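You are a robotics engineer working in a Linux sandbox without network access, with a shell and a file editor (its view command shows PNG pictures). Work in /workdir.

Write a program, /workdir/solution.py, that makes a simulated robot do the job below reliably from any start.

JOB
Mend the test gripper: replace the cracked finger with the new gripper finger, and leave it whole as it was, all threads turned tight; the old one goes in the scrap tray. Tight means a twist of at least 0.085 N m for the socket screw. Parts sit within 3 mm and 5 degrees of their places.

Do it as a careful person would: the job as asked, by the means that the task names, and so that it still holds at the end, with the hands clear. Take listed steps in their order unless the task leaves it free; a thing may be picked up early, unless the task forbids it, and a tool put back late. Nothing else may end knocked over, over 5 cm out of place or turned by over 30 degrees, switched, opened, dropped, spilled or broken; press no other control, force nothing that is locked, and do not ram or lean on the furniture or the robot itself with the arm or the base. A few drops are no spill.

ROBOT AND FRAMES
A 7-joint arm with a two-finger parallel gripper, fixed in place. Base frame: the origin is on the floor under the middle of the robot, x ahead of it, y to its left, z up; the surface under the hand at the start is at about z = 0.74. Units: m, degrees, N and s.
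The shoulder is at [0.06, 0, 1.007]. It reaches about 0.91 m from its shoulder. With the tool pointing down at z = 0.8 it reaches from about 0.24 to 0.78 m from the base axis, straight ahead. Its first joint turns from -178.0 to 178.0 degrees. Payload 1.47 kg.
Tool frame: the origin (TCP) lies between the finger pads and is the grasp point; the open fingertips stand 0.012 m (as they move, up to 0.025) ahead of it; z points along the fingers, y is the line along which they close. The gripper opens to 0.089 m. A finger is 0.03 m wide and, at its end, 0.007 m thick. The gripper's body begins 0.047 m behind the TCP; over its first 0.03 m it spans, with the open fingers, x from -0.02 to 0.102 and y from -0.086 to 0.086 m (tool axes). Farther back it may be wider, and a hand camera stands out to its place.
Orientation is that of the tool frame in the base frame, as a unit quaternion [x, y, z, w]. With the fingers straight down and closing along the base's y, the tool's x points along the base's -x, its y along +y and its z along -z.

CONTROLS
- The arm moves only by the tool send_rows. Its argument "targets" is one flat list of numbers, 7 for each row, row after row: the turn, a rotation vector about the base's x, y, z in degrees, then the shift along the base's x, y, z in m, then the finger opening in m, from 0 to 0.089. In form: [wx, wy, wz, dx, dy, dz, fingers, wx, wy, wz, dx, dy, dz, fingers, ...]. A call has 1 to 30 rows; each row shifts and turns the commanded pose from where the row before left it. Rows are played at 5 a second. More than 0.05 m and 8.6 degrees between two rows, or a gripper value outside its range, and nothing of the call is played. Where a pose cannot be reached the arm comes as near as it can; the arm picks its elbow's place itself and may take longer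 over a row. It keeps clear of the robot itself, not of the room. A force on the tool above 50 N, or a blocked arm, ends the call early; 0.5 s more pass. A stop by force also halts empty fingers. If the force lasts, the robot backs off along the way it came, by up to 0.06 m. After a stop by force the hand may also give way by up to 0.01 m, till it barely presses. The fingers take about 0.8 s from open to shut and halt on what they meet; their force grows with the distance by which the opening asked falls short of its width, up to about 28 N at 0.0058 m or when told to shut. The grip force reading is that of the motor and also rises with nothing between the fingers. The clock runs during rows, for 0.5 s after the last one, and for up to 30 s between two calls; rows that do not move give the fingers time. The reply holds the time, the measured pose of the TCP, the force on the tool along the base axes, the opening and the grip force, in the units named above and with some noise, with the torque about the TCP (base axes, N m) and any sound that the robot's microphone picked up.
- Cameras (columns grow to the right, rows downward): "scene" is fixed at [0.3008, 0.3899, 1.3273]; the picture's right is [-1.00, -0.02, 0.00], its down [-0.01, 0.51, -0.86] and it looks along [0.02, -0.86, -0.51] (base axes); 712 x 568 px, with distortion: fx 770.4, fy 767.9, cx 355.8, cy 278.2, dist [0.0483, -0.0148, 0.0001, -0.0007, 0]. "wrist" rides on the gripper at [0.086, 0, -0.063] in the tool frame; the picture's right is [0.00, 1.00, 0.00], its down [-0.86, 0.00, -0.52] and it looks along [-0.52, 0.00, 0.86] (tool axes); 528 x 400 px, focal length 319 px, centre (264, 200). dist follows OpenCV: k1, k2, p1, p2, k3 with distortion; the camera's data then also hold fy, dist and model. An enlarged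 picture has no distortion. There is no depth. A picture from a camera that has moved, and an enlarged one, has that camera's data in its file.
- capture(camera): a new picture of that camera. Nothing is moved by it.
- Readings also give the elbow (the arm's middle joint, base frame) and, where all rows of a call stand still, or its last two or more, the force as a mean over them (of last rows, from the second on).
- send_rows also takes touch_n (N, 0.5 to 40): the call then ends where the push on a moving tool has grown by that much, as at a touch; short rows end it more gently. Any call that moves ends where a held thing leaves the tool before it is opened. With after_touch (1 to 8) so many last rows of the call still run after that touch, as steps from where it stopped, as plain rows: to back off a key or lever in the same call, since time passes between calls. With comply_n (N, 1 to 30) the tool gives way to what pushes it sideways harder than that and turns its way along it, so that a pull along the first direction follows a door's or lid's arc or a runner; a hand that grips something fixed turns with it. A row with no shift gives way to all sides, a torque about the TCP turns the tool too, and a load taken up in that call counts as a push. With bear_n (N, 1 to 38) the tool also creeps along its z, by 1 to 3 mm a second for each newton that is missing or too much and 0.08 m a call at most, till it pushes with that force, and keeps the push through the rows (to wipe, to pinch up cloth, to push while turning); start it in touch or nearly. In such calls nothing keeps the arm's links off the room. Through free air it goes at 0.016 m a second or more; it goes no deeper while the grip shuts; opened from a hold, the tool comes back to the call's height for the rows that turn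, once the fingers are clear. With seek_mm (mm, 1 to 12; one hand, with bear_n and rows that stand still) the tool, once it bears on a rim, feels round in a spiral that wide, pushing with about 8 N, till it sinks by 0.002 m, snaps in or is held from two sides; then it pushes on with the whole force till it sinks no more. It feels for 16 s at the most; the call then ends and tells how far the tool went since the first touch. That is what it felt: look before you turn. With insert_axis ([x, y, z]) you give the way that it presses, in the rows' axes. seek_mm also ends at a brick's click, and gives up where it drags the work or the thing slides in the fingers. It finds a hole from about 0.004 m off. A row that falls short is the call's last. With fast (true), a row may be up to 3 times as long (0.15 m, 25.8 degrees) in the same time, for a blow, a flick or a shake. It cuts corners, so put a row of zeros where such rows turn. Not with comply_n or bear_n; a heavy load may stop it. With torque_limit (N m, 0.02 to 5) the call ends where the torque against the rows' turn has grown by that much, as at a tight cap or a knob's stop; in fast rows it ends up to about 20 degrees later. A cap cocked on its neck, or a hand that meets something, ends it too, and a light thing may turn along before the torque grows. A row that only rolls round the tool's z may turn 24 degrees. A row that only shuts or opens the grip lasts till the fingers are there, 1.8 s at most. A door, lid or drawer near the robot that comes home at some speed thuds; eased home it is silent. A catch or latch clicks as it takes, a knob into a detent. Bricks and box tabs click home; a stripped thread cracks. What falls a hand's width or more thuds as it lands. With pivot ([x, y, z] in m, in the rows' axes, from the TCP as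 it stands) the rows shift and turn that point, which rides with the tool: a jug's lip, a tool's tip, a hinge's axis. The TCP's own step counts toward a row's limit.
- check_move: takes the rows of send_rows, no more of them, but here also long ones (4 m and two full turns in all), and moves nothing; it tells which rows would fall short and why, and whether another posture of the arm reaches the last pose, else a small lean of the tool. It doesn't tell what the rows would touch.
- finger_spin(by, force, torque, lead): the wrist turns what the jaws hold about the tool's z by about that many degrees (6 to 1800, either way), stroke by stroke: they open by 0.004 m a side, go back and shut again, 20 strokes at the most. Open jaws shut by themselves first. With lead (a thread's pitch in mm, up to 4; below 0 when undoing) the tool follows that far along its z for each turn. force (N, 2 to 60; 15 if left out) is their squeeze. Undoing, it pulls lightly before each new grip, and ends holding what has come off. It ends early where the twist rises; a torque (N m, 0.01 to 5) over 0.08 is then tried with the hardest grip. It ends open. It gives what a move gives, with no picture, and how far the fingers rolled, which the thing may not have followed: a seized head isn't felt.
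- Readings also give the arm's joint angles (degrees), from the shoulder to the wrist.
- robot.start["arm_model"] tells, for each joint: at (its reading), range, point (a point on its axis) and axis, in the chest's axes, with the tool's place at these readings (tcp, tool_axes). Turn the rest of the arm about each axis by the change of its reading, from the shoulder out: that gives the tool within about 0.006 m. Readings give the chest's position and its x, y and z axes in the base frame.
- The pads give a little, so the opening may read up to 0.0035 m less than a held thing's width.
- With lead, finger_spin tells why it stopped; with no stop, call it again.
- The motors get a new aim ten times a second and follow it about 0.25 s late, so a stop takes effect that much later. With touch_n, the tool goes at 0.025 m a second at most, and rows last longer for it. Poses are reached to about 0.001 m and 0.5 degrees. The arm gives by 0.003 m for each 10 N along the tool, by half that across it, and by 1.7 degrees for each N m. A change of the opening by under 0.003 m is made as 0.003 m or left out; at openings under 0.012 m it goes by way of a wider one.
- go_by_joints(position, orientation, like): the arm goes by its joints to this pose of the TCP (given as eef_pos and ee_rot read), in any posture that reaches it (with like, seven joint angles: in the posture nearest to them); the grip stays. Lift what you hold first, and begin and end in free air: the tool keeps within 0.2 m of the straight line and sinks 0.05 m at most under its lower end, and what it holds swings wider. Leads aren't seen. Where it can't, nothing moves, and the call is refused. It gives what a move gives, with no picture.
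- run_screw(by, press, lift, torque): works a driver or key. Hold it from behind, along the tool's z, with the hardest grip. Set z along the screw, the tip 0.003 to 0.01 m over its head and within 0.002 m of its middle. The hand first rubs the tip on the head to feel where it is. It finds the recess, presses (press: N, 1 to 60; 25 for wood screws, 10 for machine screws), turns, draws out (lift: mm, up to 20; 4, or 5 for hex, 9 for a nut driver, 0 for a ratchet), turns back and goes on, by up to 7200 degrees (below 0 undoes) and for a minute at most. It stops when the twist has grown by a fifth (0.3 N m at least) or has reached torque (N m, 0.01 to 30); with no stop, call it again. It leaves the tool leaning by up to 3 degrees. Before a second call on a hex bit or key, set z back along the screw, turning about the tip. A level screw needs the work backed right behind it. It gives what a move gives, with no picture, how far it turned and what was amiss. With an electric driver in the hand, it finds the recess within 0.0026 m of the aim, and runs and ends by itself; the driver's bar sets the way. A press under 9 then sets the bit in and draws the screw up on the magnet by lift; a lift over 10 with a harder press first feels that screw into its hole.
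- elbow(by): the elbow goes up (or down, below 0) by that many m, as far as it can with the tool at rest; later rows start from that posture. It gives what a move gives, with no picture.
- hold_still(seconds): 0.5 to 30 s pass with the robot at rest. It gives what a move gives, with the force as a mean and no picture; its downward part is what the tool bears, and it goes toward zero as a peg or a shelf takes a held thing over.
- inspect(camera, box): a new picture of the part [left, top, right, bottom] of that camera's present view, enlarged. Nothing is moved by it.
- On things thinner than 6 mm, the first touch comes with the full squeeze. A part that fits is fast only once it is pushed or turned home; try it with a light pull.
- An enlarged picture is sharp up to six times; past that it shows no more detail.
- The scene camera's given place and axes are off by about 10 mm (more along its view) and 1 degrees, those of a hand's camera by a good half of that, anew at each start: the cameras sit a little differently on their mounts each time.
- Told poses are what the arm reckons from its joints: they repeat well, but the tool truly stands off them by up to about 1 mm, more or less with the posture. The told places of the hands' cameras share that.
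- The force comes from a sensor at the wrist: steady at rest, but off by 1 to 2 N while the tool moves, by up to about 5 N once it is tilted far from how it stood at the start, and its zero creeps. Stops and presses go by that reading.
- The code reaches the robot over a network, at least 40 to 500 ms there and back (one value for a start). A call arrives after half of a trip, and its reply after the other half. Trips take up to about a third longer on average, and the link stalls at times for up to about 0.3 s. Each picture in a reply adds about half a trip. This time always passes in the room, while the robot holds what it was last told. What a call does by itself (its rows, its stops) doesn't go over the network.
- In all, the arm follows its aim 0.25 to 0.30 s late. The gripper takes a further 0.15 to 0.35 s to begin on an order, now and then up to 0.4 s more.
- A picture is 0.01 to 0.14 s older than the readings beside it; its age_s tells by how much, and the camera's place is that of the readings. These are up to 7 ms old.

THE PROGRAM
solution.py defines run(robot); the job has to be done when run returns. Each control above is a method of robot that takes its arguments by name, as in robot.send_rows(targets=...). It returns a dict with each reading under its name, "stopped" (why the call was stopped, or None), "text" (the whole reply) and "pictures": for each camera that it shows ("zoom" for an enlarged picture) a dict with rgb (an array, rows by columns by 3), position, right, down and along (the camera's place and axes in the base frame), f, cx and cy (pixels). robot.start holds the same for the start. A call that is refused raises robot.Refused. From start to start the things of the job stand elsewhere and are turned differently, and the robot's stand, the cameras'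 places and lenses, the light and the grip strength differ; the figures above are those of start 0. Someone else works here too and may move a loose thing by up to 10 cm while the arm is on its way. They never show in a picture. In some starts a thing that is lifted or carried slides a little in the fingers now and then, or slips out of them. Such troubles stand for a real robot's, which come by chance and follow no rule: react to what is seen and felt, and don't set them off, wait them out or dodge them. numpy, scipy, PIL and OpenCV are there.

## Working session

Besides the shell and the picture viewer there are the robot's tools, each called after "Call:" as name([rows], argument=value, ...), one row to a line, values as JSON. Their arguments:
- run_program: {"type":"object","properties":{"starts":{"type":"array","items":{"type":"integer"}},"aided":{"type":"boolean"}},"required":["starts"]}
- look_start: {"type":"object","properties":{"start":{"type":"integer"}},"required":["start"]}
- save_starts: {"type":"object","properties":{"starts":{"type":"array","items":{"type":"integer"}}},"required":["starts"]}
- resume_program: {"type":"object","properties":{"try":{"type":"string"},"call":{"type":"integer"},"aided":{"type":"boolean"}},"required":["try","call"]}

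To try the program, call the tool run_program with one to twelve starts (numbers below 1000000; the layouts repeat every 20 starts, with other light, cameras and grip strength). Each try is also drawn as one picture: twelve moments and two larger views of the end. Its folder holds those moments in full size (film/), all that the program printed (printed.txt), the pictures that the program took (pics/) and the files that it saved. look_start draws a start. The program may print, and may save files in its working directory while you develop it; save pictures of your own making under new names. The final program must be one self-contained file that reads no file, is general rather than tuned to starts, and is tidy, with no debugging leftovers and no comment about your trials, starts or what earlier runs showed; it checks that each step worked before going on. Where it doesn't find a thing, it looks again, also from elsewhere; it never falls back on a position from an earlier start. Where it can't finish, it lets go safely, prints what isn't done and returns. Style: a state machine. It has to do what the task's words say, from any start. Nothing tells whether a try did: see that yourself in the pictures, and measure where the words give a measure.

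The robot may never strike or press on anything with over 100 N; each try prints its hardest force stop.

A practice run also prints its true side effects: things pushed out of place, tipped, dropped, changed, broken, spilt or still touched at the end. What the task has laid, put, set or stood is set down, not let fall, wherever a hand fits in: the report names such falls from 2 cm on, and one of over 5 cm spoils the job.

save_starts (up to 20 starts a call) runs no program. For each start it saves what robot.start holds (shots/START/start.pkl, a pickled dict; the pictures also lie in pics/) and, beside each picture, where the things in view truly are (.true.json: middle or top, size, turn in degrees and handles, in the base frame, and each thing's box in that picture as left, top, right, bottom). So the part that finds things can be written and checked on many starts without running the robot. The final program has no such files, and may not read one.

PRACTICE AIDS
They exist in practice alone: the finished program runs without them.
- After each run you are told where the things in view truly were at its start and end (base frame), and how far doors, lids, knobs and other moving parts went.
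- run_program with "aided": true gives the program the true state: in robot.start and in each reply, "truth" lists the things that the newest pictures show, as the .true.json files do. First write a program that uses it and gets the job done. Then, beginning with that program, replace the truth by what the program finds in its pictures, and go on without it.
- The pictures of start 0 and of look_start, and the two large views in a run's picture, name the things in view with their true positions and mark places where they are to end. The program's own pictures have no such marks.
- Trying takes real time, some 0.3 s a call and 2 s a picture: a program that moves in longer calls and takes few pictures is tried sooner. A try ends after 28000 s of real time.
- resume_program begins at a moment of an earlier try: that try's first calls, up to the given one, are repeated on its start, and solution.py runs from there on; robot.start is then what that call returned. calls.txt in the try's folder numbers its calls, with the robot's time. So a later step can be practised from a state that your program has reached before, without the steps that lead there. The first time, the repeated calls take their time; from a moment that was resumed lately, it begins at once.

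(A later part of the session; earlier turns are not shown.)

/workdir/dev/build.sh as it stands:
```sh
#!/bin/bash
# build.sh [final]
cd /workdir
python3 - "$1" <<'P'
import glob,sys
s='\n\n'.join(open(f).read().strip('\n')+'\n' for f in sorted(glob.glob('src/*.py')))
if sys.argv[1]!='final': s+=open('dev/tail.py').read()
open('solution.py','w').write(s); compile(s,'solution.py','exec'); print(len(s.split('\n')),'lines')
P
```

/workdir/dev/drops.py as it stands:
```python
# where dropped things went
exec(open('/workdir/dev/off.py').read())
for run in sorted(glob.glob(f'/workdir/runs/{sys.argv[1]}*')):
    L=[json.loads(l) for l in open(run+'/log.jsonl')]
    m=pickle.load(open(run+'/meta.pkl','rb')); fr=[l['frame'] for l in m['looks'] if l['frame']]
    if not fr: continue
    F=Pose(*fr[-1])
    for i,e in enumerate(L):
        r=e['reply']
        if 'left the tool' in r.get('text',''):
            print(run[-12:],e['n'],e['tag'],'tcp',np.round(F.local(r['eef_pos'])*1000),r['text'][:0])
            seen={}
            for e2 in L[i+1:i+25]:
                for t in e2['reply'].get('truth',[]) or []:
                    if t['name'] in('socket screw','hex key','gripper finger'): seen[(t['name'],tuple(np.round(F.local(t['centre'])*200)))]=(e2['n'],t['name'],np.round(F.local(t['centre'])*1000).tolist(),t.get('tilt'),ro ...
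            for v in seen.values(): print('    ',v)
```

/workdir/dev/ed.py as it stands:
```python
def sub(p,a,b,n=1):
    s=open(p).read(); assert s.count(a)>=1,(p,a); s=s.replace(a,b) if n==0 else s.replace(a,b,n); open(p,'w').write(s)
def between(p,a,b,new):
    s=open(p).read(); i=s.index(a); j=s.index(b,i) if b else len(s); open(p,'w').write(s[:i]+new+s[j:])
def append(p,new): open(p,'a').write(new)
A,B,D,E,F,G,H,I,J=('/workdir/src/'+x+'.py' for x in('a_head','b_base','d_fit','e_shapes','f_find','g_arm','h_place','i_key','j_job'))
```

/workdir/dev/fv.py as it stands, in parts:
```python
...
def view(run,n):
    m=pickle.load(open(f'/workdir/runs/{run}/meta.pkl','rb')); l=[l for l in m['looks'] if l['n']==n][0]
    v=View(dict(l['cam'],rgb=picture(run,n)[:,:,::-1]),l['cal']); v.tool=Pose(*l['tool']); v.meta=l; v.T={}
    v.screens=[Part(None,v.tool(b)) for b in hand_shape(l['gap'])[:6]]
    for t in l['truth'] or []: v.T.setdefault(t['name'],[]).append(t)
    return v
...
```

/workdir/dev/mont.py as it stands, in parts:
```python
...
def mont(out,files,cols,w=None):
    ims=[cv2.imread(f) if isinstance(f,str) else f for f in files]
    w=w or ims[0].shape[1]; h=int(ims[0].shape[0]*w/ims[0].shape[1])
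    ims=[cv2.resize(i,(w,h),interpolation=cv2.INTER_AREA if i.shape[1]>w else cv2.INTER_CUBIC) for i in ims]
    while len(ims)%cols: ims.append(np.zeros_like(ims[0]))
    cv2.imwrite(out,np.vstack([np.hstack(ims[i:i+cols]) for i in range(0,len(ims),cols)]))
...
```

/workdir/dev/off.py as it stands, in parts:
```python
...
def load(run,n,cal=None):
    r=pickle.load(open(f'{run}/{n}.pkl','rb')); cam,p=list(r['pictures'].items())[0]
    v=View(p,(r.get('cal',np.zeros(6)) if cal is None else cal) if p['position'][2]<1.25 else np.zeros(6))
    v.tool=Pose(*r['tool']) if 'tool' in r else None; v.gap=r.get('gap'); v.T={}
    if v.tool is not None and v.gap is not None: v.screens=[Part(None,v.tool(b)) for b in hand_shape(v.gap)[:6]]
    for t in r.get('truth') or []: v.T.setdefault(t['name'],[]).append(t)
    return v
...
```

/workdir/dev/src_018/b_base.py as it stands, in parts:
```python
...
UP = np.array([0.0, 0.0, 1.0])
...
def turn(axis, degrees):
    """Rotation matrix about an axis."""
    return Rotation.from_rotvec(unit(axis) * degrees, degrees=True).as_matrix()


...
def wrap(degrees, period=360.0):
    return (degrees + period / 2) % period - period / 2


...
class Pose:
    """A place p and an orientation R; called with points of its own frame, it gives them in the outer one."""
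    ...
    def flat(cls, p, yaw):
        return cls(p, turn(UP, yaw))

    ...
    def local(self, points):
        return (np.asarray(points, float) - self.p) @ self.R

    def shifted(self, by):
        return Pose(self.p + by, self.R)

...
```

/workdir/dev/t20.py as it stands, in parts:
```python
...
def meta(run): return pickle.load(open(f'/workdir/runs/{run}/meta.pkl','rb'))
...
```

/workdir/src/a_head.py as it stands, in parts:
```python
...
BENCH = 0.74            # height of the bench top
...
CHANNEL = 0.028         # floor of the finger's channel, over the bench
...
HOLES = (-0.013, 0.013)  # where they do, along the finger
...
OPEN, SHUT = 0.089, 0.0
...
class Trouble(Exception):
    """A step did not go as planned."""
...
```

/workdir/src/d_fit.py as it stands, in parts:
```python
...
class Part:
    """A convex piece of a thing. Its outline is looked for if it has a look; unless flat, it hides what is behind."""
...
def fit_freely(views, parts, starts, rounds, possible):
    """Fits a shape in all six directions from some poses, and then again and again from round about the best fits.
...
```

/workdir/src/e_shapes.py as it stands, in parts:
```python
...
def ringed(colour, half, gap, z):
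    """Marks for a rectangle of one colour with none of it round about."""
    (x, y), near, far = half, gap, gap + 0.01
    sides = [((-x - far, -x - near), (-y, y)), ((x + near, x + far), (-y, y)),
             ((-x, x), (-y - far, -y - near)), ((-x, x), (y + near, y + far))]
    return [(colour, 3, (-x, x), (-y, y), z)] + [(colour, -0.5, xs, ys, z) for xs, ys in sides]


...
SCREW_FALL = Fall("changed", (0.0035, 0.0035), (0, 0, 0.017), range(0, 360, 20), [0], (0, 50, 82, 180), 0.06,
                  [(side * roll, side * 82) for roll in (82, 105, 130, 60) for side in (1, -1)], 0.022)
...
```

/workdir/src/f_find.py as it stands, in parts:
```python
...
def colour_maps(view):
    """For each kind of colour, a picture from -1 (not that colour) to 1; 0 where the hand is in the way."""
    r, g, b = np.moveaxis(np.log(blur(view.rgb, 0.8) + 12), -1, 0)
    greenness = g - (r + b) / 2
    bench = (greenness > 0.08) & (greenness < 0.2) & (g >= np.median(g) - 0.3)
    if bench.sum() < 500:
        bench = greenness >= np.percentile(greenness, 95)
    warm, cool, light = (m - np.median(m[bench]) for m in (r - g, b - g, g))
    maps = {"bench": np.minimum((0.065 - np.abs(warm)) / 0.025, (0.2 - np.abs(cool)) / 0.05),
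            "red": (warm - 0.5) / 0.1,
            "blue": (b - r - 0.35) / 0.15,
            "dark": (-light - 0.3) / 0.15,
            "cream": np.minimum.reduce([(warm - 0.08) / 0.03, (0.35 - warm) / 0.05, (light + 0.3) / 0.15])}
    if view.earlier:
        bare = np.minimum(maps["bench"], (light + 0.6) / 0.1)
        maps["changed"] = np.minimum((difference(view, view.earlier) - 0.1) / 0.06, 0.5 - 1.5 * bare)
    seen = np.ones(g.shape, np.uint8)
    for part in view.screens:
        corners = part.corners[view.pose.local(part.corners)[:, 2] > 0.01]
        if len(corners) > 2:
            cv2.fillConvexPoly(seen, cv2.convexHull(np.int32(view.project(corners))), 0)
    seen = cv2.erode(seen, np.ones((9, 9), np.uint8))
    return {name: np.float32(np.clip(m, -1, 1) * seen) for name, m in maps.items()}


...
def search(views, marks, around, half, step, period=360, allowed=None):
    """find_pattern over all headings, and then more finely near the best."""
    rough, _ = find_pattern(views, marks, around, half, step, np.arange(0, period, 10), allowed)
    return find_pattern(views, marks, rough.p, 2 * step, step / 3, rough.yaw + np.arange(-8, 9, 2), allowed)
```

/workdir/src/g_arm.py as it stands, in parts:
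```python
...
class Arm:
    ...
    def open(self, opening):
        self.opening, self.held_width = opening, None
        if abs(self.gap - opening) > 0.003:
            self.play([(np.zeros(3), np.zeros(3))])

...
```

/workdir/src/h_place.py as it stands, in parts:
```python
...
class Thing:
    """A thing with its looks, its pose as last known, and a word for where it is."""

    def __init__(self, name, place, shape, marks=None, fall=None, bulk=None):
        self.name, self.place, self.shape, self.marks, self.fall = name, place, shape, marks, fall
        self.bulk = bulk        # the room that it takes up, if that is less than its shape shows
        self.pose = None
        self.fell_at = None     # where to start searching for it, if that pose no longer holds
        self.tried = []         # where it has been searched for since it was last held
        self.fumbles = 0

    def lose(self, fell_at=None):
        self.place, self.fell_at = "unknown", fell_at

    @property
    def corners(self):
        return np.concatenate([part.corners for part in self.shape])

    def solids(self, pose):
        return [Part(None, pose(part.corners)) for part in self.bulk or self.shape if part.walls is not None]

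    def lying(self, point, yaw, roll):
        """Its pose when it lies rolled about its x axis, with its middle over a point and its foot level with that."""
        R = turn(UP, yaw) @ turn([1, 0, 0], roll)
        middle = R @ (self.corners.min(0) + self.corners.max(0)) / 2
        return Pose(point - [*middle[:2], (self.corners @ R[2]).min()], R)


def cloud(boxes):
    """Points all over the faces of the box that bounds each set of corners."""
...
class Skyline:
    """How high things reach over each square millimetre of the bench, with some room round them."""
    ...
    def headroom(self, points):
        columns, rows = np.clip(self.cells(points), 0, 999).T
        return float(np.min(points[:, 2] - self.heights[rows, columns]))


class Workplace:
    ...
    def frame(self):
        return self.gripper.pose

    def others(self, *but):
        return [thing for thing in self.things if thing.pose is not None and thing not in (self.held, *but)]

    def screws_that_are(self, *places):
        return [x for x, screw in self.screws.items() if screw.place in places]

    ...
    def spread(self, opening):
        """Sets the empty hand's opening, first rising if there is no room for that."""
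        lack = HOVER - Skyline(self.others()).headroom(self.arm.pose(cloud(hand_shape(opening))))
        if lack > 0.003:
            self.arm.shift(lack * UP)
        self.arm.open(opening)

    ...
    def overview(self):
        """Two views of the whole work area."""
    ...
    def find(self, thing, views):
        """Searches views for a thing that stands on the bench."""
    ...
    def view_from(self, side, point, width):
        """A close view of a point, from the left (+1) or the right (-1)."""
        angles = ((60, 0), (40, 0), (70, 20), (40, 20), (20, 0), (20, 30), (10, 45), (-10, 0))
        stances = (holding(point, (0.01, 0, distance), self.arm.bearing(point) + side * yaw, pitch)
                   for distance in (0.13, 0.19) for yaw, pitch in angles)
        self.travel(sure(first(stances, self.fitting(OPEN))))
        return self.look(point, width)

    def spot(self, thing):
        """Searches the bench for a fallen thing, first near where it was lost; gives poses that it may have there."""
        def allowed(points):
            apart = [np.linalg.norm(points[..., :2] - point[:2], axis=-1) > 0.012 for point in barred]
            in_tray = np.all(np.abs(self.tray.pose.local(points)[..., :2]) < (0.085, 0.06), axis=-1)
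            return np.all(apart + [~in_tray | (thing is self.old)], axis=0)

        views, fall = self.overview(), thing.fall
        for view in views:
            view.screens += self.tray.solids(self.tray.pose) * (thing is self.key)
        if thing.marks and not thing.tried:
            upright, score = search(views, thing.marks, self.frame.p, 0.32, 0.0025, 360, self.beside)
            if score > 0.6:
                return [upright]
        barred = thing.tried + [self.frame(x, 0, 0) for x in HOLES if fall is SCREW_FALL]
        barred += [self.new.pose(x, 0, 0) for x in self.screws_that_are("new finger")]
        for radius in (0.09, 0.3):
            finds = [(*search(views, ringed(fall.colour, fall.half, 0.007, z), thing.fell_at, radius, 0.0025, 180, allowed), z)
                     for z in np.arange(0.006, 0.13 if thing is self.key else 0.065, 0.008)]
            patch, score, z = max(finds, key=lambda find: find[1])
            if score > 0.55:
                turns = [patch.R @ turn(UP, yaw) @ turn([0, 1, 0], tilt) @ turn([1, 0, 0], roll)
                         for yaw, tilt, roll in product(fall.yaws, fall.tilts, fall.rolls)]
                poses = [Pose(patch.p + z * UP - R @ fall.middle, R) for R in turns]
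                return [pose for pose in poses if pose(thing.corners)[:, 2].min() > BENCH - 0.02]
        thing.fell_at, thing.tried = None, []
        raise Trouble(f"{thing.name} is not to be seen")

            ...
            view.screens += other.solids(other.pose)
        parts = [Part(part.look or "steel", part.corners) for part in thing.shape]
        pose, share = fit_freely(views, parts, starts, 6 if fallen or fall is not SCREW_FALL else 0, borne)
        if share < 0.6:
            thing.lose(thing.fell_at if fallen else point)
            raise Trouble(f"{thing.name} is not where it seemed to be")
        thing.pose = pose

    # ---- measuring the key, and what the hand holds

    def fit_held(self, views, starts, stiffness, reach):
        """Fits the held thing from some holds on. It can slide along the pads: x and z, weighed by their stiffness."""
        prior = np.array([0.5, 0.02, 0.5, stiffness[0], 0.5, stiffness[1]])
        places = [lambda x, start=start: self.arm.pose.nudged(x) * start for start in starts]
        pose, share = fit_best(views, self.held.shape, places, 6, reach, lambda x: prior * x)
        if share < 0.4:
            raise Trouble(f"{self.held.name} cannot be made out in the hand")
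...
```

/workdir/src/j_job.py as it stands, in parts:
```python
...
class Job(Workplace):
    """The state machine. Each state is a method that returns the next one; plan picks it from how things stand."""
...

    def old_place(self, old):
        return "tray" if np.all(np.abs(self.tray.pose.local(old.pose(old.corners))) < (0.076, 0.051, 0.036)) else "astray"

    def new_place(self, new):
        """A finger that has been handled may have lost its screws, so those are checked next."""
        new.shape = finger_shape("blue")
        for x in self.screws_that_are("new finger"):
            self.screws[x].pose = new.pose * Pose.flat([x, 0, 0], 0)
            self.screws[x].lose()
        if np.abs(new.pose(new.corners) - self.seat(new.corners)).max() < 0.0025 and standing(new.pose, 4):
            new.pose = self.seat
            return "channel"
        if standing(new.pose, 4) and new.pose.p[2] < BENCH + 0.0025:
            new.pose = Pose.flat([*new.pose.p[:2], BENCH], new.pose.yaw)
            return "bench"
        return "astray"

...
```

Call:
run_program(starts=[2,4,5,9,15,17,19,26,41,45,46,47], aided=true)

```text
start 2: the program ran to its end; ended at 865 s after 460 calls; force stops 0; side effects: none; picture: runs/020_start2/film.png
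truly, at the start (base frame, m): gripper finger middle [0.43, 0.16, 0.75], turned 113.0 degrees; socket screw middle [0.426, 0.336, 0.773], turned -45.0 degrees; socket screw middle [0.408, 0.317, 0.773], turned -45.0 degrees; cracked finger middle [0.389, 0.302, 0.778], turned -45.0 degrees; scrap top [0.258, 0.456, 0.744], turned -45.0 degrees; hex key middle [0.572, 0.228, 0.797], turned -14.0 degrees; tool block middle [0.548, 0.235, 0.756], turned -14.0 degrees; scrap tray middle [0.258, 0.456, 0.754], turned -45.0 degrees
truly, at the end (base frame, m): gripper finger middle [0.39, 0.302, 0.778], turned -45.0 degrees; socket screw middle [0.426, 0.336, 0.773], turned -161.0 degrees; socket screw middle [0.408, 0.317, 0.773], turned -109.0 degrees; cracked finger middle [0.258, 0.458, 0.754], turned -45.0 degrees; scrap top [0.258, 0.456, 0.744], turned -45.0 degrees; hex key middle [0.573, 0.229, 0.797], turned 165.0 degrees; tool block middle [0.548, 0.235, 0.756], turned -14.0 degrees; scrap tray middle [0.258, 0.456, 0.754], turned -45.0 degrees; leaflet middle [0.618, 0.587, 0.873], turned -44.0 degrees
solution.py:2084: RuntimeWarning: invalid value encountered in arccos
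  spy(Workplace, 'take', lambda s, r, t, *a: f"{t.name} hold {mm(s.hold.p)} {lean(s.hold.R)} pitch {np.degrees(np.arccos(-s.arm.pose.R[2, 2])):.0f} {true_hold(s)}")
done
t 864.9 calls 460

start 4: the program ran to its end; ended at 776 s after 440 calls; force stops 0; side effects: none; picture: runs/020_start4/film.png
truly, at the start (base frame, m): gripper finger middle [0.171, -0.567, 0.75], turned 162.0 degrees; socket screw middle [0.336, -0.497, 0.773], turned -135.0 degrees; socket screw middle [0.317, -0.479, 0.773], turned -135.0 degrees; cracked finger middle [0.302, -0.46, 0.778], turned -135.0 degrees; scrap top [0.456, -0.329, 0.744], turned -135.0 degrees; plug-in relay middle [0.548, -0.187, 0.758], turned -135.0 degrees; motor driver middle [0.513, -0.11, 0.753], turned -135.0 degrees; scrap tray middle [0.456, -0.329, 0.754], turned -135.0 degrees; plug-in relay middle [0.596, -0.236, 0.758], turned -135.0 degrees; motor driver middle [0.562, -0.06, 0.755], turned -135.0 degrees; processor card middle [0.651, -0.3, 0.776], turned -135.0 degrees; card stand middle [0.653, -0.302, 0.748], turned -135.0 degrees; motor driver middle [0.612, -0.011, 0.753], turned -135.0 degrees; motor driver middle [0.661, 0.039, 0.755], turned -135.0 degrees
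truly, at the end (base frame, m): gripper finger middle [0.303, -0.46, 0.778], turned -135.0 degrees; socket screw middle [0.336, -0.497, 0.773], turned 92.0 degrees; socket screw middle [0.317, -0.479, 0.773], turned -153.0 degrees; cracked finger middle [0.458, -0.33, 0.754], turned -135.0 degrees; scrap top [0.456, -0.329, 0.744], turned -135.0 degrees; hex key middle [0.316, -0.705, 0.797], turned 46.0 degrees; scrap tray middle [0.456, -0.329, 0.754], turned -135.0 degrees; tool block middle [0.332, -0.689, 0.756], turned -136.0 degrees; plug-in relay middle [0.548, -0.187, 0.758], turned -135.0 degrees
done
t 775.7 calls 440

start 5: the program ran to its end; ended at 796 s after 474 calls; force stops 0; side effects: none; picture: runs/020_start5/film.png
truly, at the start (base frame, m): gripper finger middle [0.475, 0.235, 0.75], turned -126.0 degrees; socket screw middle [0.426, 0.407, 0.773], turned -45.0 degrees; socket screw middle [0.408, 0.388, 0.773], turned -45.0 degrees; cracked finger middle [0.389, 0.373, 0.778], turned -45.0 degrees; scrap top [0.258, 0.527, 0.744], turned -45.0 degrees; hex key middle [0.536, 0.279, 0.797], turned -41.0 degrees; tool block middle [0.517, 0.297, 0.756], turned -41.0 degrees; leaflet middle [0.646, 0.539, 0.873], turned -43.0 degrees
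truly, at the end (base frame, m): gripper finger middle [0.39, 0.373, 0.778], turned -45.0 degrees; socket screw middle [0.426, 0.407, 0.773], turned -152.0 degrees; socket screw middle [0.408, 0.388, 0.773], turned 150.0 degrees; cracked finger middle [0.259, 0.527, 0.754], turned -46.0 degrees; scrap top [0.258, 0.527, 0.744], turned -45.0 degrees; hex key middle [0.535, 0.279, 0.797], turned -42.0 degrees; tool block middle [0.516, 0.296, 0.756], turned -43.0 degrees; scrap tray middle [0.258, 0.527, 0.754], turned -45.0 degrees; leaflet middle [0.646, 0.539, 0.873], turned -43.0 degrees; plug-in relay middle [0.117, 0.619, 0.758], turned -45.0 degrees
done
t 796.2 calls 474

start 9: the program ran to its end; ended at 873 s after 458 calls; force stops 0; side effects: none; picture: runs/020_start9/film.png
truly, at the start (base frame, m): gripper finger middle [0.575, 0.046, 0.75], turned -171.0 degrees; socket screw middle [0.568, 0.265, 0.773], turned -45.0 degrees; socket screw middle [0.549, 0.247, 0.773], turned -45.0 degrees; cracked finger middle [0.531, 0.232, 0.778], turned -45.0 degrees; scrap top [0.4, 0.385, 0.744], turned -45.0 degrees; motor driver middle [0.18, 0.442, 0.753], turned -45.0 degrees; plug-in relay middle [0.258, 0.477, 0.758], turned -45.0 degrees; motor driver middle [0.131, 0.491, 0.755], turned -45.0 degrees; plug-in relay middle [0.306, 0.525, 0.758], turned -45.0 degrees; scrap tray middle [0.4, 0.385, 0.754], turned -45.0 degrees; processor card middle [0.371, 0.58, 0.776], turned -45.0 degrees; card stand middle [0.373, 0.582, 0.748], turned -45.0 degrees
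truly, at the end (base frame, m): gripper finger middle [0.531, 0.232, 0.778], turned -45.0 degrees; socket screw middle [0.568, 0.265, 0.773], turned -177.0 degrees; socket screw middle [0.549, 0.247, 0.773], turned -51.0 degrees; cracked finger middle [0.401, 0.387, 0.754], turned -45.0 degrees; scrap top [0.4, 0.385, 0.744], turned -45.0 degrees; hex key middle [0.727, 0.176, 0.797], turned 144.0 degrees; tool block middle [0.706, 0.193, 0.756], turned -36.0 degrees; scrap tray middle [0.4, 0.385, 0.754], turned -45.0 degrees; leaflet middle [0.788, 0.391, 0.873], turned -59.0 degrees
done
t 872.5 calls 458

start 15: the program ran to its end; ended at 890 s after 509 calls; force stops 0; side effects: none; picture: runs/020_start15/film.png
truly, at the start (base frame, m): gripper finger middle [0.548, 0.119, 0.75], turned -86.0 degrees; socket screw middle [0.568, 0.336, 0.773], turned -45.0 degrees; socket screw middle [0.549, 0.317, 0.773], turned -45.0 degrees; cracked finger middle [0.531, 0.302, 0.778], turned -45.0 degrees; scrap top [0.4, 0.456, 0.744], turned -45.0 degrees; scrap tray middle [0.4, 0.456, 0.754], turned -45.0 degrees; plug-in relay middle [0.258, 0.548, 0.758], turned -45.0 degrees; hex key middle [0.664, 0.152, 0.797], turned -48.0 degrees; plug-in relay middle [0.306, 0.596, 0.758], turned -45.0 degrees; tool block middle [0.648, 0.173, 0.756], turned -48.0 degrees
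truly, at the end (base frame, m): gripper finger middle [0.531, 0.302, 0.778], turned -45.0 degrees; socket screw middle [0.568, 0.336, 0.773], turned -165.0 degrees; socket screw middle [0.549, 0.317, 0.773], turned -157.0 degrees; cracked finger middle [0.401, 0.458, 0.754], turned -45.0 degrees; scrap top [0.4, 0.456, 0.744], turned -45.0 degrees; hex key middle [0.665, 0.152, 0.797], turned -49.0 degrees; tool block middle [0.648, 0.173, 0.756], turned -48.0 degrees; scrap tray middle [0.4, 0.456, 0.754], turned -45.0 degrees
undo: the key did not go into the front screw
tighten: the key did not go into the front screw
done
t 889.9 calls 509

start 17: the program ran to its end; ended at 765 s after 442 calls; force stops 0; side effects: none; picture: runs/020_start17/film.png
truly, at the start (base frame, m): gripper finger middle [0.38, -0.199, 0.75], turned -119.0 degrees; socket screw middle [0.539, -0.014, 0.773], turned -90.0 degrees; socket screw middle [0.513, -0.014, 0.773], turned -90.0 degrees; cracked finger middle [0.489, -0.011, 0.778], turned -90.0 degrees; scrap top [0.505, 0.19, 0.744], turned -90.0 degrees; hex key middle [0.624, -0.189, 0.797], turned -91.0 degrees; scrap tray middle [0.505, 0.19, 0.754], turned -90.0 degrees; tool block middle [0.626, -0.163, 0.756], turned -91.0 degrees
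truly, at the end (base frame, m): gripper finger middle [0.489, -0.011, 0.778], turned -90.0 degrees; socket screw middle [0.539, -0.014, 0.773], turned 151.0 degrees; socket screw middle [0.513, -0.014, 0.773], turned 90.0 degrees; cracked finger middle [0.505, 0.189, 0.754], turned -90.0 degrees; scrap top [0.505, 0.19, 0.744], turned -90.0 degrees; hex key middle [0.624, -0.189, 0.797], turned -92.0 degrees; scrap tray middle [0.505, 0.19, 0.754], turned -90.0 degrees; tool block middle [0.627, -0.163, 0.756], turned -91.0 degrees; leaflet middle [0.829, -0.002, 0.873], turned -85.0 degrees; plug-in relay middle [0.47, 0.355, 0.758], turned -90.0 degrees
done
t 764.6 calls 442

start 19: the program ran to its end; ended at 755 s after 456 calls; force stops 0; side effects: none; picture: runs/020_start19/film.png
truly, at the start (base frame, m): gripper finger middle [0.559, 0.039, 0.75], turned 123.0 degrees; socket screw middle [0.568, 0.194, 0.773], turned -45.0 degrees; socket screw middle [0.549, 0.176, 0.773], turned -45.0 degrees; cracked finger middle [0.531, 0.161, 0.778], turned -45.0 degrees; scrap top [0.4, 0.315, 0.744], turned -45.0 degrees; plug-in relay middle [0.258, 0.407, 0.758], turned -45.0 degrees; motor driver middle [0.18, 0.371, 0.753], turned -45.0 degrees; motor driver middle [0.131, 0.421, 0.755], turned -45.0 degrees; plug-in relay middle [0.306, 0.455, 0.758], turned -45.0 degrees; processor card middle [0.371, 0.509, 0.776], turned -45.0 degrees; scrap tray middle [0.4, 0.315, 0.754], turned -45.0 degrees; card stand middle [0.373, 0.511, 0.748], turned -45.0 degrees
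truly, at the end (base frame, m): gripper finger middle [0.531, 0.161, 0.778], turned -45.0 degrees; socket screw middle [0.568, 0.194, 0.773], turned 174.0 degrees; socket screw middle [0.549, 0.176, 0.773], turned -127.0 degrees; cracked finger middle [0.401, 0.317, 0.754], turned -45.0 degrees; scrap top [0.4, 0.315, 0.744], turned -45.0 degrees; hex key middle [0.753, 0.176, 0.797], turned 151.0 degrees; scrap tray middle [0.4, 0.315, 0.754], turned -45.0 degrees; tool block middle [0.732, 0.188, 0.756], turned -30.0 degrees; leaflet middle [0.774, 0.426, 0.873], turned -41.0 degrees; plug-in relay middle [0.258, 0.407, 0.758], turned -45.0 degrees
done
t 755.3 calls 456

start 26: the program ran to its end; ended at 950 s after 519 calls; force stops 0; side effects: none; picture: runs/020_start26/film.png
truly, at the start (base frame, m): gripper finger middle [0.474, 0.246, 0.75], turned -57.0 degrees; socket screw middle [0.462, 0.442, 0.773], turned -45.0 degrees; socket screw middle [0.443, 0.424, 0.773], turned -45.0 degrees; cracked finger middle [0.425, 0.408, 0.778], turned -45.0 degrees; scrap top [0.293, 0.562, 0.744], turned -45.0 degrees; hex key middle [0.577, 0.338, 0.797], turned -48.0 degrees
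truly, at the end (base frame, m): gripper finger middle [0.425, 0.408, 0.778], turned -45.0 degrees; socket screw middle [0.462, 0.442, 0.773], turned -171.0 degrees; socket screw middle [0.443, 0.424, 0.773], turned 150.0 degrees; cracked finger middle [0.294, 0.562, 0.754], turned -45.0 degrees; scrap top [0.293, 0.562, 0.744], turned -45.0 degrees; hex key middle [0.579, 0.338, 0.797], turned 133.0 degrees; tool block middle [0.561, 0.358, 0.756], turned -48.0 degrees; scrap tray middle [0.293, 0.562, 0.754], turned -45.0 degrees; leaflet middle [0.616, 0.619, 0.873], turned -46.0 degrees
insert_screw: it slipped out of the fingers
done
t 949.7 calls 519

start 41: the program ran to its end; ended at 732 s after 435 calls; force stops 0; side effects: none; picture: runs/020_start41/film.png
truly, at the start (base frame, m): gripper finger middle [0.332, 0.534, 0.75], turned -96.0 degrees; socket screw middle [0.214, 0.639, 0.773], turned 0.0 degrees; socket screw middle [0.214, 0.613, 0.773], turned 0.0 degrees; cracked finger middle [0.212, 0.589, 0.778], turned 0.0 degrees; scrap top [0.01, 0.605, 0.744], turned 0.0 degrees
truly, at the end (base frame, m): gripper finger middle [0.212, 0.589, 0.778], turned 0.0 degrees; socket screw middle [0.214, 0.639, 0.773], turned -121.0 degrees; socket screw middle [0.214, 0.613, 0.773], turned 178.0 degrees; cracked finger middle [0.009, 0.607, 0.754], turned 0.0 degrees; scrap top [0.01, 0.605, 0.744], turned 0.0 degrees; hex key middle [0.358, 0.665, 0.797], turned 172.0 degrees; tool block middle [0.334, 0.668, 0.756], turned -7.0 degrees; scrap tray middle [0.01, 0.605, 0.754], turned 0.0 degrees; leaflet middle [0.268, 0.922, 0.873], turned 12.0 degrees
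solution.py:2084: RuntimeWarning: invalid value encountered in arccos
  spy(Workplace, 'take', lambda s, r, t, *a: f"{t.name} hold {mm(s.hold.p)} {lean(s.hold.R)} pitch {np.degrees(np.arccos(-s.arm.pose.R[2, 2])):.0f} {true_hold(s)}")
done
t 731.8 calls 435

start 45: the program ran to its end; ended at 966 s after 404 calls; force stops 0; side effects: none; picture: runs/020_start45/film.png
truly, at the start (base frame, m): gripper finger middle [0.475, 0.235, 0.75], turned -126.0 degrees; socket screw middle [0.426, 0.407, 0.773], turned -45.0 degrees; socket screw middle [0.408, 0.388, 0.773], turned -45.0 degrees; cracked finger middle [0.389, 0.373, 0.778], turned -45.0 degrees; scrap top [0.258, 0.527, 0.744], turned -45.0 degrees; scrap tray middle [0.258, 0.527, 0.754], turned -45.0 degrees; plug-in relay middle [0.117, 0.619, 0.758], turned -45.0 degrees; plug-in relay middle [0.165, 0.667, 0.758], turned -45.0 degrees; hex key middle [0.536, 0.279, 0.797], turned -41.0 degrees; processor card middle [0.229, 0.722, 0.776], turned -45.0 degrees; tool block middle [0.517, 0.297, 0.756], turned -41.0 degrees; card stand middle [0.231, 0.723, 0.748], turned -45.0 degrees
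truly, at the end (base frame, m): gripper finger middle [0.525, 0.177, 0.75], turned 136.0 degrees; socket screw middle [0.488, 0.143, 0.75], turned 175.0 degrees; socket screw middle [0.507, 0.161, 0.75], turned 173.0 degrees; cracked finger middle [0.267, 0.52, 0.757], turned 41.0 degrees; scrap top [0.258, 0.527, 0.744], turned -45.0 degrees; hex key middle [0.536, 0.279, 0.797], turned 139.0 degrees; tool block middle [0.517, 0.297, 0.756], turned -42.0 degrees; scrap tray middle [0.258, 0.527, 0.754], turned -45.0 degrees; leaflet middle [0.646, 0.539, 0.873], turned -43.0 degrees
solution.py:2084: RuntimeWarning: invalid value encountered in arccos
  spy(Workplace, 'take', lambda s, r, t, *a: f"{t.name} hold {mm(s.hold.p)} {lean(s.hold.R)} pitch {np.degrees(np.arccos(-s.arm.pose.R[2, 2])):.0f} {true_hold(s)}")
scrap_old: it slipped out of the fingers
check_thing: the cracked finger is not where it seemed to be
check_thing: the cracked finger is not where it seemed to be
check_thing: the cracked finger is not where it seemed to be
check_thing: the cracked finger is not where it seemed to be
check_thing: the cracked finger is not where it seemed to be
scrap_old: it slipped out of the fingers
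check_thing: the cracked finger is not where it seemed to be
check_thing: the cracked finger is not where it seemed to be
fetch_stray: the hand cannot get at the cracked finger
fetch_stray: the hand cannot get at the cracked finger
fetch_stray: the hand cannot get at the cracked finger
fetch_stray: the hand cannot get at the cracked finger
fetch_stray: the hand cannot get at the cracked finger
fetch_stray: the hand cannot get at the cracked finger
fetch_stray: the hand cannot get at the cracked finger
fetch_stray: the hand cannot get at the cracked finger
fetch_stray: the hand cannot get at the cracked finger
fetch_stray: the hand cannot get at the cracked finger
not done: the cracked finger is not in the scrap tray
not done: the new finger is not fitted
not done: the front screw is not tight in the new finger
not done: the rear screw is not tight in the new finger
t 965.8 calls 404

start 46: the program ran to its end; ended at 824 s after 466 calls; force stops 0; side effects: none; picture: runs/020_start46/film.png
truly, at the start (base frame, m): gripper finger middle [0.474, 0.246, 0.75], turned -57.0 degrees; socket screw middle [0.462, 0.442, 0.773], turned -45.0 degrees; socket screw middle [0.443, 0.424, 0.773], turned -45.0 degrees; cracked finger middle [0.425, 0.408, 0.778], turned -45.0 degrees; scrap top [0.293, 0.562, 0.744], turned -45.0 degrees; motor driver middle [0.074, 0.619, 0.753], turned -45.0 degrees; plug-in relay middle [0.152, 0.654, 0.758], turned -45.0 degrees; scrap tray middle [0.293, 0.562, 0.754], turned -45.0 degrees; plug-in relay middle [0.2, 0.702, 0.758], turned -45.0 degrees; processor card middle [0.265, 0.757, 0.776], turned -45.0 degrees; card stand middle [0.267, 0.759, 0.748], turned -45.0 degrees
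truly, at the end (base frame, m): gripper finger middle [0.425, 0.408, 0.778], turned -45.0 degrees; socket screw middle [0.462, 0.442, 0.773], turned 152.0 degrees; socket screw middle [0.443, 0.424, 0.773], turned 142.0 degrees; cracked finger middle [0.295, 0.565, 0.754], turned -46.0 degrees; scrap top [0.293, 0.562, 0.744], turned -45.0 degrees; hex key middle [0.575, 0.338, 0.797], turned 131.0 degrees; tool block middle [0.56, 0.357, 0.756], turned -49.0 degrees; scrap tray middle [0.293, 0.562, 0.754], turned -45.0 degrees; leaflet middle [0.616, 0.619, 0.873], turned -46.0 degrees
done
t 823.7 calls 466

start 47: the program ran to its end; ended at 949 s after 472 calls; force stops 0; side effects: none; picture: runs/020_start47/film.png
truly, at the start (base frame, m): gripper finger middle [0.118, -0.479, 0.75], turned -153.0 degrees; socket screw middle [0.3, -0.462, 0.773], turned -135.0 degrees; socket screw middle [0.282, -0.443, 0.773], turned -135.0 degrees; cracked finger middle [0.267, -0.425, 0.778], turned -135.0 degrees; scrap top [0.421, -0.294, 0.744], turned -135.0 degrees; motor driver middle [0.477, -0.074, 0.753], turned -135.0 degrees; plug-in relay middle [0.513, -0.152, 0.758], turned -135.0 degrees; motor driver middle [0.527, -0.025, 0.755], turned -135.0 degrees; plug-in relay middle [0.561, -0.2, 0.758], turned -135.0 degrees; scrap tray middle [0.421, -0.294, 0.754], turned -135.0 degrees; motor driver middle [0.576, 0.025, 0.753], turned -135.0 degrees; processor card middle [0.615, -0.265, 0.776], turned -135.0 degrees
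truly, at the end (base frame, m): gripper finger middle [0.267, -0.425, 0.778], turned -135.0 degrees; socket screw middle [0.3, -0.462, 0.773], turned 84.0 degrees; socket screw middle [0.282, -0.443, 0.773], turned 151.0 degrees; cracked finger middle [0.422, -0.296, 0.754], turned -135.0 degrees; scrap top [0.421, -0.294, 0.744], turned -135.0 degrees; hex key middle [0.225, -0.645, 0.797], turned 62.0 degrees; scrap tray middle [0.421, -0.294, 0.754], turned -135.0 degrees; tool block middle [0.237, -0.622, 0.756], turned -118.0 degrees; leaflet middle [0.575, -0.56, 0.873], turned -143.0 degrees; plug-in relay middle [0.513, -0.152, 0.758], turned -135.0 degrees
done
t 948.3 calls 472
```

```bash
cd /workdir; cp solution.py dev/sol_020.py; sed -i 's/np.arccos(-s.arm.pose.R\[2, 2\])/np.arccos(min(1, -s.arm.pose.R[2, 2]))/' dev/tail.py; cat /tmp/rec.txt | cut -c1-200; awk '/TAKE_OLD/{f=1} f' runs/020_start45/notes.txt | grep -v "CHECK_THING" | cut -c1-190 | head -32; python3 dev/drops.py 020_start45 | grep -v "socket\|hex\|gripper"
```

```text
key Counter({'ok': 72}) Counter({3: 51, 2: 19, 5: 2}) bad 0 tmax 35
4 [-116, 4, 24] y154 up[0.0, 0.9, 0.4] ['fetch', 'fetch', 'stow_'] ok [] nbad 0 35s
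4 [-110, 3, 13] y-150 up[0.0, 1.0, 0.1] ['fetch', 'fetch', 'stow_'] ok [] nbad 0 34s
4 [-89, 91, 41] y-39 up[0.0, 0.8, 0.6] ['fetch', 'fetch', 'stow_'] ok [] nbad 0 33s
4 [-32, 81, 50] y31 up[0.0, 1.0, 0.2] ['fetch', 'fetch', 'stow_'] ok [] nbad 0 33s
4 [-38, 0, 52] y131 up[0.0, 1.0, -0.1] ['fetch', 'fetch', 'stow_'] ok [] nbad 0 33s
4 [-11, 79, 56] y-103 up[0.0, 1.0, 0.0] ['fetch', 'fetch', 'stow_'] ok [] nbad 0 33s
4 [-34, 69, 54] y87 up[0.0, 1.0, 0.1] ['fetch', 'fetch', 'stow_'] ok [] nbad 0 31s
4 [65, 83, 57] y-32 up[0.0, 1.0, 0.1] ['fetch', 'fetch', 'stow_'] ok [] nbad 0 33s
[274 t472] TAKE_OLD
[283 t489]    take the cracked finger hold [40.8, -0.0, 32.0] [-0.0, 0.0] pitch 0 true centre [3.4, -2.9, 22.0]
[284 t490] SCRAP_OLD
[285 t492] !! Dropped it slipped out of the fingers q0.94 s0.99
[291 t502]    spot the cracked finger [-31.1, -4.2, 38.0] y3 n24
[295 t511] !! Trouble the cracked finger is not where it seemed to be q0.55 s0.50
[300 t549]    spot the cracked finger [-19.3, -6.6, 30.0] y15 n24
[304 t558] !! Trouble the cracked finger is not where it seemed to be q0.53 s0.47
[310 t597]    spot the cracked finger [-33.4, 7.6, 30.0] y-11 n24
[314 t607] !! Trouble the cracked finger is not where it seemed to be q0.54 s0.40
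[319 t644]    spot the cracked finger [-42.3, -17.7, 22.0] y35 n24
[323 t656] !! Trouble the cracked finger is not where it seemed to be q0.54 s0.53
[327 t692]    spot the cracked finger [-29.4, -16.5, 46.0] y25 n24
[331 t704] !! Trouble the cracked finger is not where it seemed to be q0.51 s0.50
[337 t742]    spot the cracked finger [-48.7, -1.7, 30.0] y65 n24
[341 t754]    locate the cracked finger mid [-52.9, -1.9, 20.0] true [-53.0, -1.9, 21.0] tilt 90 up [0.23, 0.97, 0.0] y58.3 q0.89
[341 t754]    old_place astray
[341 t754] FETCH_STRAY
[349 t771]    take the cracked finger hold [26.4, -10.0, 37.1] [-0.0, 57.3] pitch 30 true centre [-8.1, -0.2, 23.4]
[350 t772] SCRAP_OLD
[352 t777]    confirm the scrap tray [-19.0, 205.0, 0.0] y-0.1 q0.96
[356 t784]    lay [18.2, 214.9, 13.0] y-0
[362 t794]    locate the cracked finger mid [-19.1, 204.7, 16.6] true [-18.7, 205.1, 17.0] tilt 90 up [0.24, 0.97, 0.0] y-0.6 q0.89
[362 t794]    old_place astray
[362 t794] FETCH_STRAY
[367 t804]    take the cracked finger hold [39.6, -10.0, 12.9] [0.0, 57.3] pitch 0 true centre [3.3, -0.4, 18.8]
[368 t805] SCRAP_OLD
[369 t806] !! Dropped it slipped out of the fingers q0.89 s0.51
[375 t816]    spot the cracked finger [-14.8, 172.1, 62.0] y3 n24
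[380 t829] !! Trouble the cracked finger is not where it seemed to be q0.54 s0.86
[386 t867]    spot the cracked finger [-13.0, 184.5, 46.0] y3 n24
[391 t880] !! Trouble the cracked finger is not where it seemed to be q0.59 s0.70
/020_start45 285 scrap_old tcp [-33.  89.  94.] 
/020_start45 369 scrap_old tcp [-23. 205.  56.] 
```

```bash
cd /workdir; cat > dev/sp2.py <<'P'
exec(open('/workdir/dev/fv.py').read().split("if __name__")[0])
run='020_start45'; m=pickle.load(open(f'/workdir/runs/{run}/meta.pkl','rb')); F=Pose(*m['looks'][-1]['frame'])
then=[l['n'] for l in m['looks'] if l['tag']=='take_old'][:2]; ims=[]
for n0 in (285,369):
  now=[l['n'] for l in m['looks'] if l['n']>n0][:2]
  for a,b in list(zip(now,then))[:2 if n0==285 else 1]:
    v=view(run,a); v.earlier=view(run,b); M=colour_maps(v)
    ims+=[np.uint8(v.rgb[60:300,40:360,::-1]),np.dstack([np.uint8((M['changed'][60:300,40:360]+1)*127)]*3)]
mont('/workdir/dev/m.png',ims,2,560)
P
python3 dev/sp2.py
```

```text
(no output)
```

View /workdir/dev/m.png

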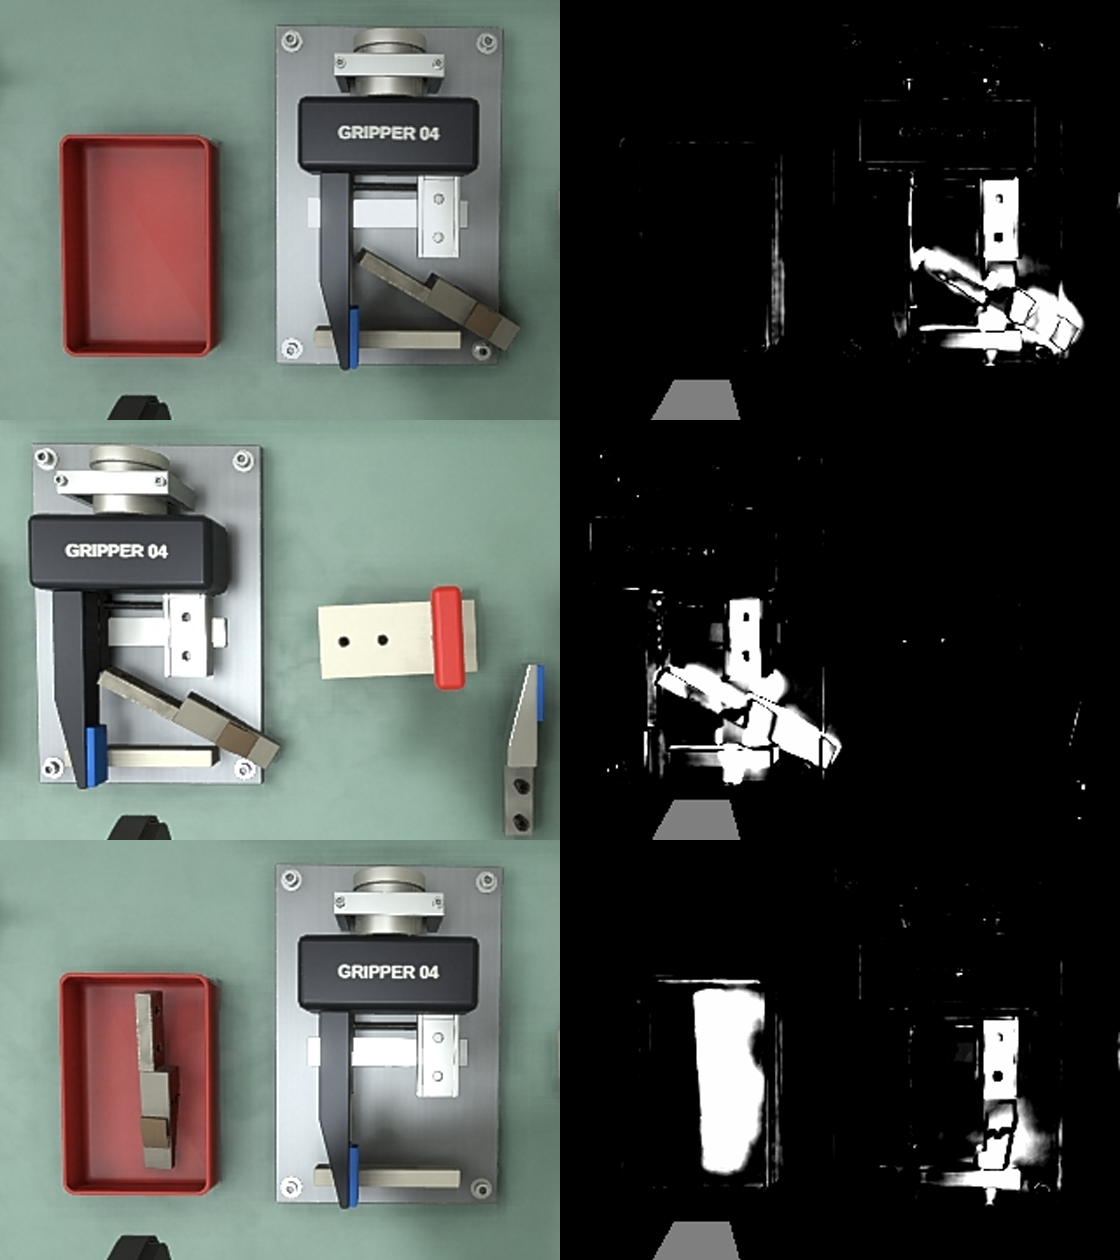

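```bash
cd /workdir; cat > /tmp/e3.py <<'P'
exec(open('/workdir/dev/ed.py').read())
sub(F,'''        bare = np.minimum(maps["bench"], (light + 0.6) / 0.1)
''','''        bare = np.maximum(np.minimum(maps["bench"], (light + 0.6) / 0.1), maps["red"])
''')
sub(J,'''    @property
    def seat(self):
        """A finger's pose in the channel."""
        return self.frame.shifted(CHANNEL * UP)

''','')
sub(H,'''    def others(self''','''    @property
    def seat(self):
        """A finger's pose in the channel."""
        return self.frame.shifted(CHANNEL * UP)

    def others(self''')
between(H,'    def spot(','    # ---- measuring the key','''    def borne(self, thing, margin):
        """A test of whether a thing could rest in a pose, neither floating nor sunk into the bench."""
        skyline, body = Skyline(self.others(thing)), cloud([part.corners for part in thing.shape])
        return lambda pose: skyline.headroom(pose(body)) < margin and pose(thing.corners)[:, 2].min() > BENCH - margin

    def spot(self, thing):
        """Searches the bench for a fallen thing, first near where it was lost; gives poses that it may have there."""
        def allowed(points):
            apart = [np.linalg.norm(points[..., :2] - point[:2], axis=-1) > 0.012 for point in barred]
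            in_tray = np.all(np.abs(self.tray.pose.local(points)[..., :2]) < (0.085, 0.06), axis=-1)
            return np.all(apart + [~in_tray | (thing is not self.key)], axis=0)

        views, fall, borne = self.overview(), thing.fall, self.borne(thing, 0.016)
        misleading = {self.key: self.tray.solids(self.tray.pose), self.old: self.old.solids(self.seat)}
        for view in views:
            view.screens += misleading.get(thing, [])
        if thing.marks and not thing.tried:
            upright, score = search(views, thing.marks, self.frame.p, 0.32, 0.0025, 360, self.beside)
            if score > 0.6:
                return [upright]
        barred = thing.tried + [self.frame(x, 0, 0) for x in HOLES if fall is SCREW_FALL]
        barred += [self.new.pose(x, 0, 0) for x in self.screws_that_are("new finger")]
        turns = [turn(UP, yaw) @ turn([0, 1, 0], tilt) @ turn([1, 0, 0], roll)
                 for yaw, tilt, roll in product(fall.yaws, fall.tilts, fall.rolls)]
        for radius in (0.09, 0.3):
            finds = [(*search(views, ringed(fall.colour, fall.half, 0.007, z), thing.fell_at, radius, 0.0025, 180, allowed), z)
                     for z in np.arange(0.006, 0.13 if thing is self.key else 0.065, 0.008)]
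            for patch, score, z in sorted(finds, key=lambda find: find[2] - find[1]):
                poses = list(filter(borne, (patch * Pose(z * UP - R @ fall.middle, R) for R in turns)))
                if score > 0.55 and poses:
                    return poses
        thing.fell_at, thing.tried = None, []
        raise Trouble(f"{thing.name} is not to be seen")

    def locate(self, thing):
        """Measures a thing in whatever pose: where it should be, or else wherever it shows on the bench."""
        fall, fallen = thing.fall, thing.fell_at is not None
        starts = self.spot(thing) if fallen else [thing.pose]
        point = starts[0](fall.middle)
        thing.tried += [point] * fallen
        self.spread(OPEN)
        views = [self.view_from(side, point, fall.span) for side in sorted((1, -1), key=lambda side: side * self.arm.wrist)]
        for view, other in product(views, self.others(thing)):
            view.screens += other.solids(other.pose)
        parts = [Part(part.look or "steel", part.corners) for part in thing.shape]
        pose, share = fit_freely(views, parts, starts, 6 if fallen or fall is not SCREW_FALL else 0, self.borne(thing, 0.006))
        if share < 0.6:
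            thing.lose(thing.fell_at if fallen else point)
            raise Trouble(f"{thing.name} is not where it seemed to be")
        thing.pose = pose

''')
between(J,'    def old_place(','    def new_place(','''    def old_place(self, old):
        corners = self.tray.pose.local(old.pose(old.corners))
        return "tray" if np.all(np.abs(corners[:, :2]) < (0.078, 0.053)) and corners[:, 2].mean() < 0.025 else "astray"

''')
P
python3 /tmp/e3.py; dev/build.sh; cat > dev/spot.py <<'P'
# spot.py RUN kind n_after : replays spot() on the first overview after call n
exec(open('/workdir/dev/fv.py').read().split("if __name__")[0])
def job_at(run,n):
    m=pickle.load(open(f'/workdir/runs/{run}/meta.pkl','rb')); F=Pose(*m['looks'][-1]['frame'])
    class R: start=pickle.load(open('/workdir/shots/0/start.pkl','rb'))
    j=Job(R); j.gripper.pose=j.leaflet.pose=F; j.tray.pose=F*Pose.flat([-0.02,0.205,0],0)
    T={}
    for l in m['looks']:
        if l['n']<n:
            for t in l['truth'] or []: T[t['name']]=t
    t=T['tool block']; j.block.pose=Pose.flat([*t['centre'][:2],BENCH],t['yaw'])
    return j,m,F
if __name__=='__main__':
  for a in sys.argv[1:]:
    run,kind,n=a.split(':'); n=int(n); j,m,F=job_at(run,n)
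    thing={'old':j.old,'key':j.key,'new':j.new,'screw':j.screws[HOLES[0]]}[kind]
    now=[l['n'] for l in m['looks'] if l['n']>n][:2]
    ts=[l['n'] for l in m['looks'] if l['n']<n and l['tag'] in('take_old','take_new','take_screw','survey') and l['cam']['f']<400]; then=ts[-2:]
    vs=[]
    for a,b in zip(now,then): v=view(run,a); v.earlier=view(run,b); vs.append(v)
    j.overview=lambda:vs; L={e['n']:e for e in map(json.loads,open(f'/workdir/runs/{run}/log.jsonl'))}; thing.fell_at=np.array(L[n]['reply']['eef_pos'])
    name={'old':'cracked finger','key':'hex key','new':'gripper finger','screw':'socket screw'}[kind]
    print(run,kind,'true',[(np.round(F.local(t['centre'])*1000).tolist(),round(wrap(t['yaw']-F.yaw))) for t in vs[0].T.get(name,[])])
    for i in range(2):
        t0=time.time()
        try: P=j.spot(thing); print('   ',np.round(F.local(P[0](thing.fall.middle))*1000),round(wrap(P[0].yaw-F.yaw)),len(P),f'{time.time()-t0:.0f}s'); thing.tried.append(P[0](thing.fall.middle))
        except Trouble as e: print('   ',e); break
P
grep -n "Dropped" runs/01[89]*/notes.txt runs/020*/notes.txt | cut -c1-70; python3 dev/spot.py 020_start45:old:285 020_start45:old:369 019_start45:screw:280 019_start46:key:384
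```

```text
2106 lines
runs/018_start15/notes.txt:16:[39 t71] !! Dropped it slipped out of th
runs/018_start15/notes.txt:209:[560 t1035] !! Dropped it slipped out o
runs/018_start19/notes.txt:71:[216 t360] !! Dropped it slipped out of 
runs/018_start2/notes.txt:82:[233 t444] !! Dropped it slipped out of t
runs/018_start26/notes.txt:114:[308 t533] !! Dropped it slipped out of
runs/018_start41/notes.txt:90:[253 t421] !! Dropped it slipped out of 
runs/019_start45/notes.txt:16:[43 t71] !! Dropped it slipped out of th
runs/019_start45/notes.txt:31:[79 t135] !! Dropped it slipped out of t
runs/019_start45/notes.txt:94:[273 t470] !! Dropped it slipped out of 
runs/019_start46/notes.txt:136:[384 t680] !! Dropped it slipped out of
runs/019_start47/notes.txt:76:[227 t459] !! Dropped it slipped out of 
runs/020_start26/notes.txt:81:[233 t410] !! Dropped it slipped out of 
runs/020_start45/notes.txt:98:[285 t492] !! Dropped it slipped out of 
runs/020_start45/notes.txt:129:[369 t806] !! Dropped it slipped out of
020_start45 old true [([-53.0, -2.0, 21.0], 58)]
    [-52.  -3.  22.] 59 24 2s
    the cracked finger is not to be seen
020_start45 old true [([-19.0, 194.0, 17.0], -4)]
    [-18. 195.  22.] 3 24 2s
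    [-17. 181.  54.] 3 7 2s
019_start45 screw true [([13.0, 1.0, 38.0], -57), ([-170.0, 1.0, 4.0], 44)]
    [-169.   -6.    6.] -41 72 2s
    [-157.   -3.   30.] -45 18 2s
019_start46 key true [([-37.0, 37.0, 59.0], -83)]
    [-38.  37.  22.] 7 99 4s
    [-26.  39.  22.] 13 99 4s
```

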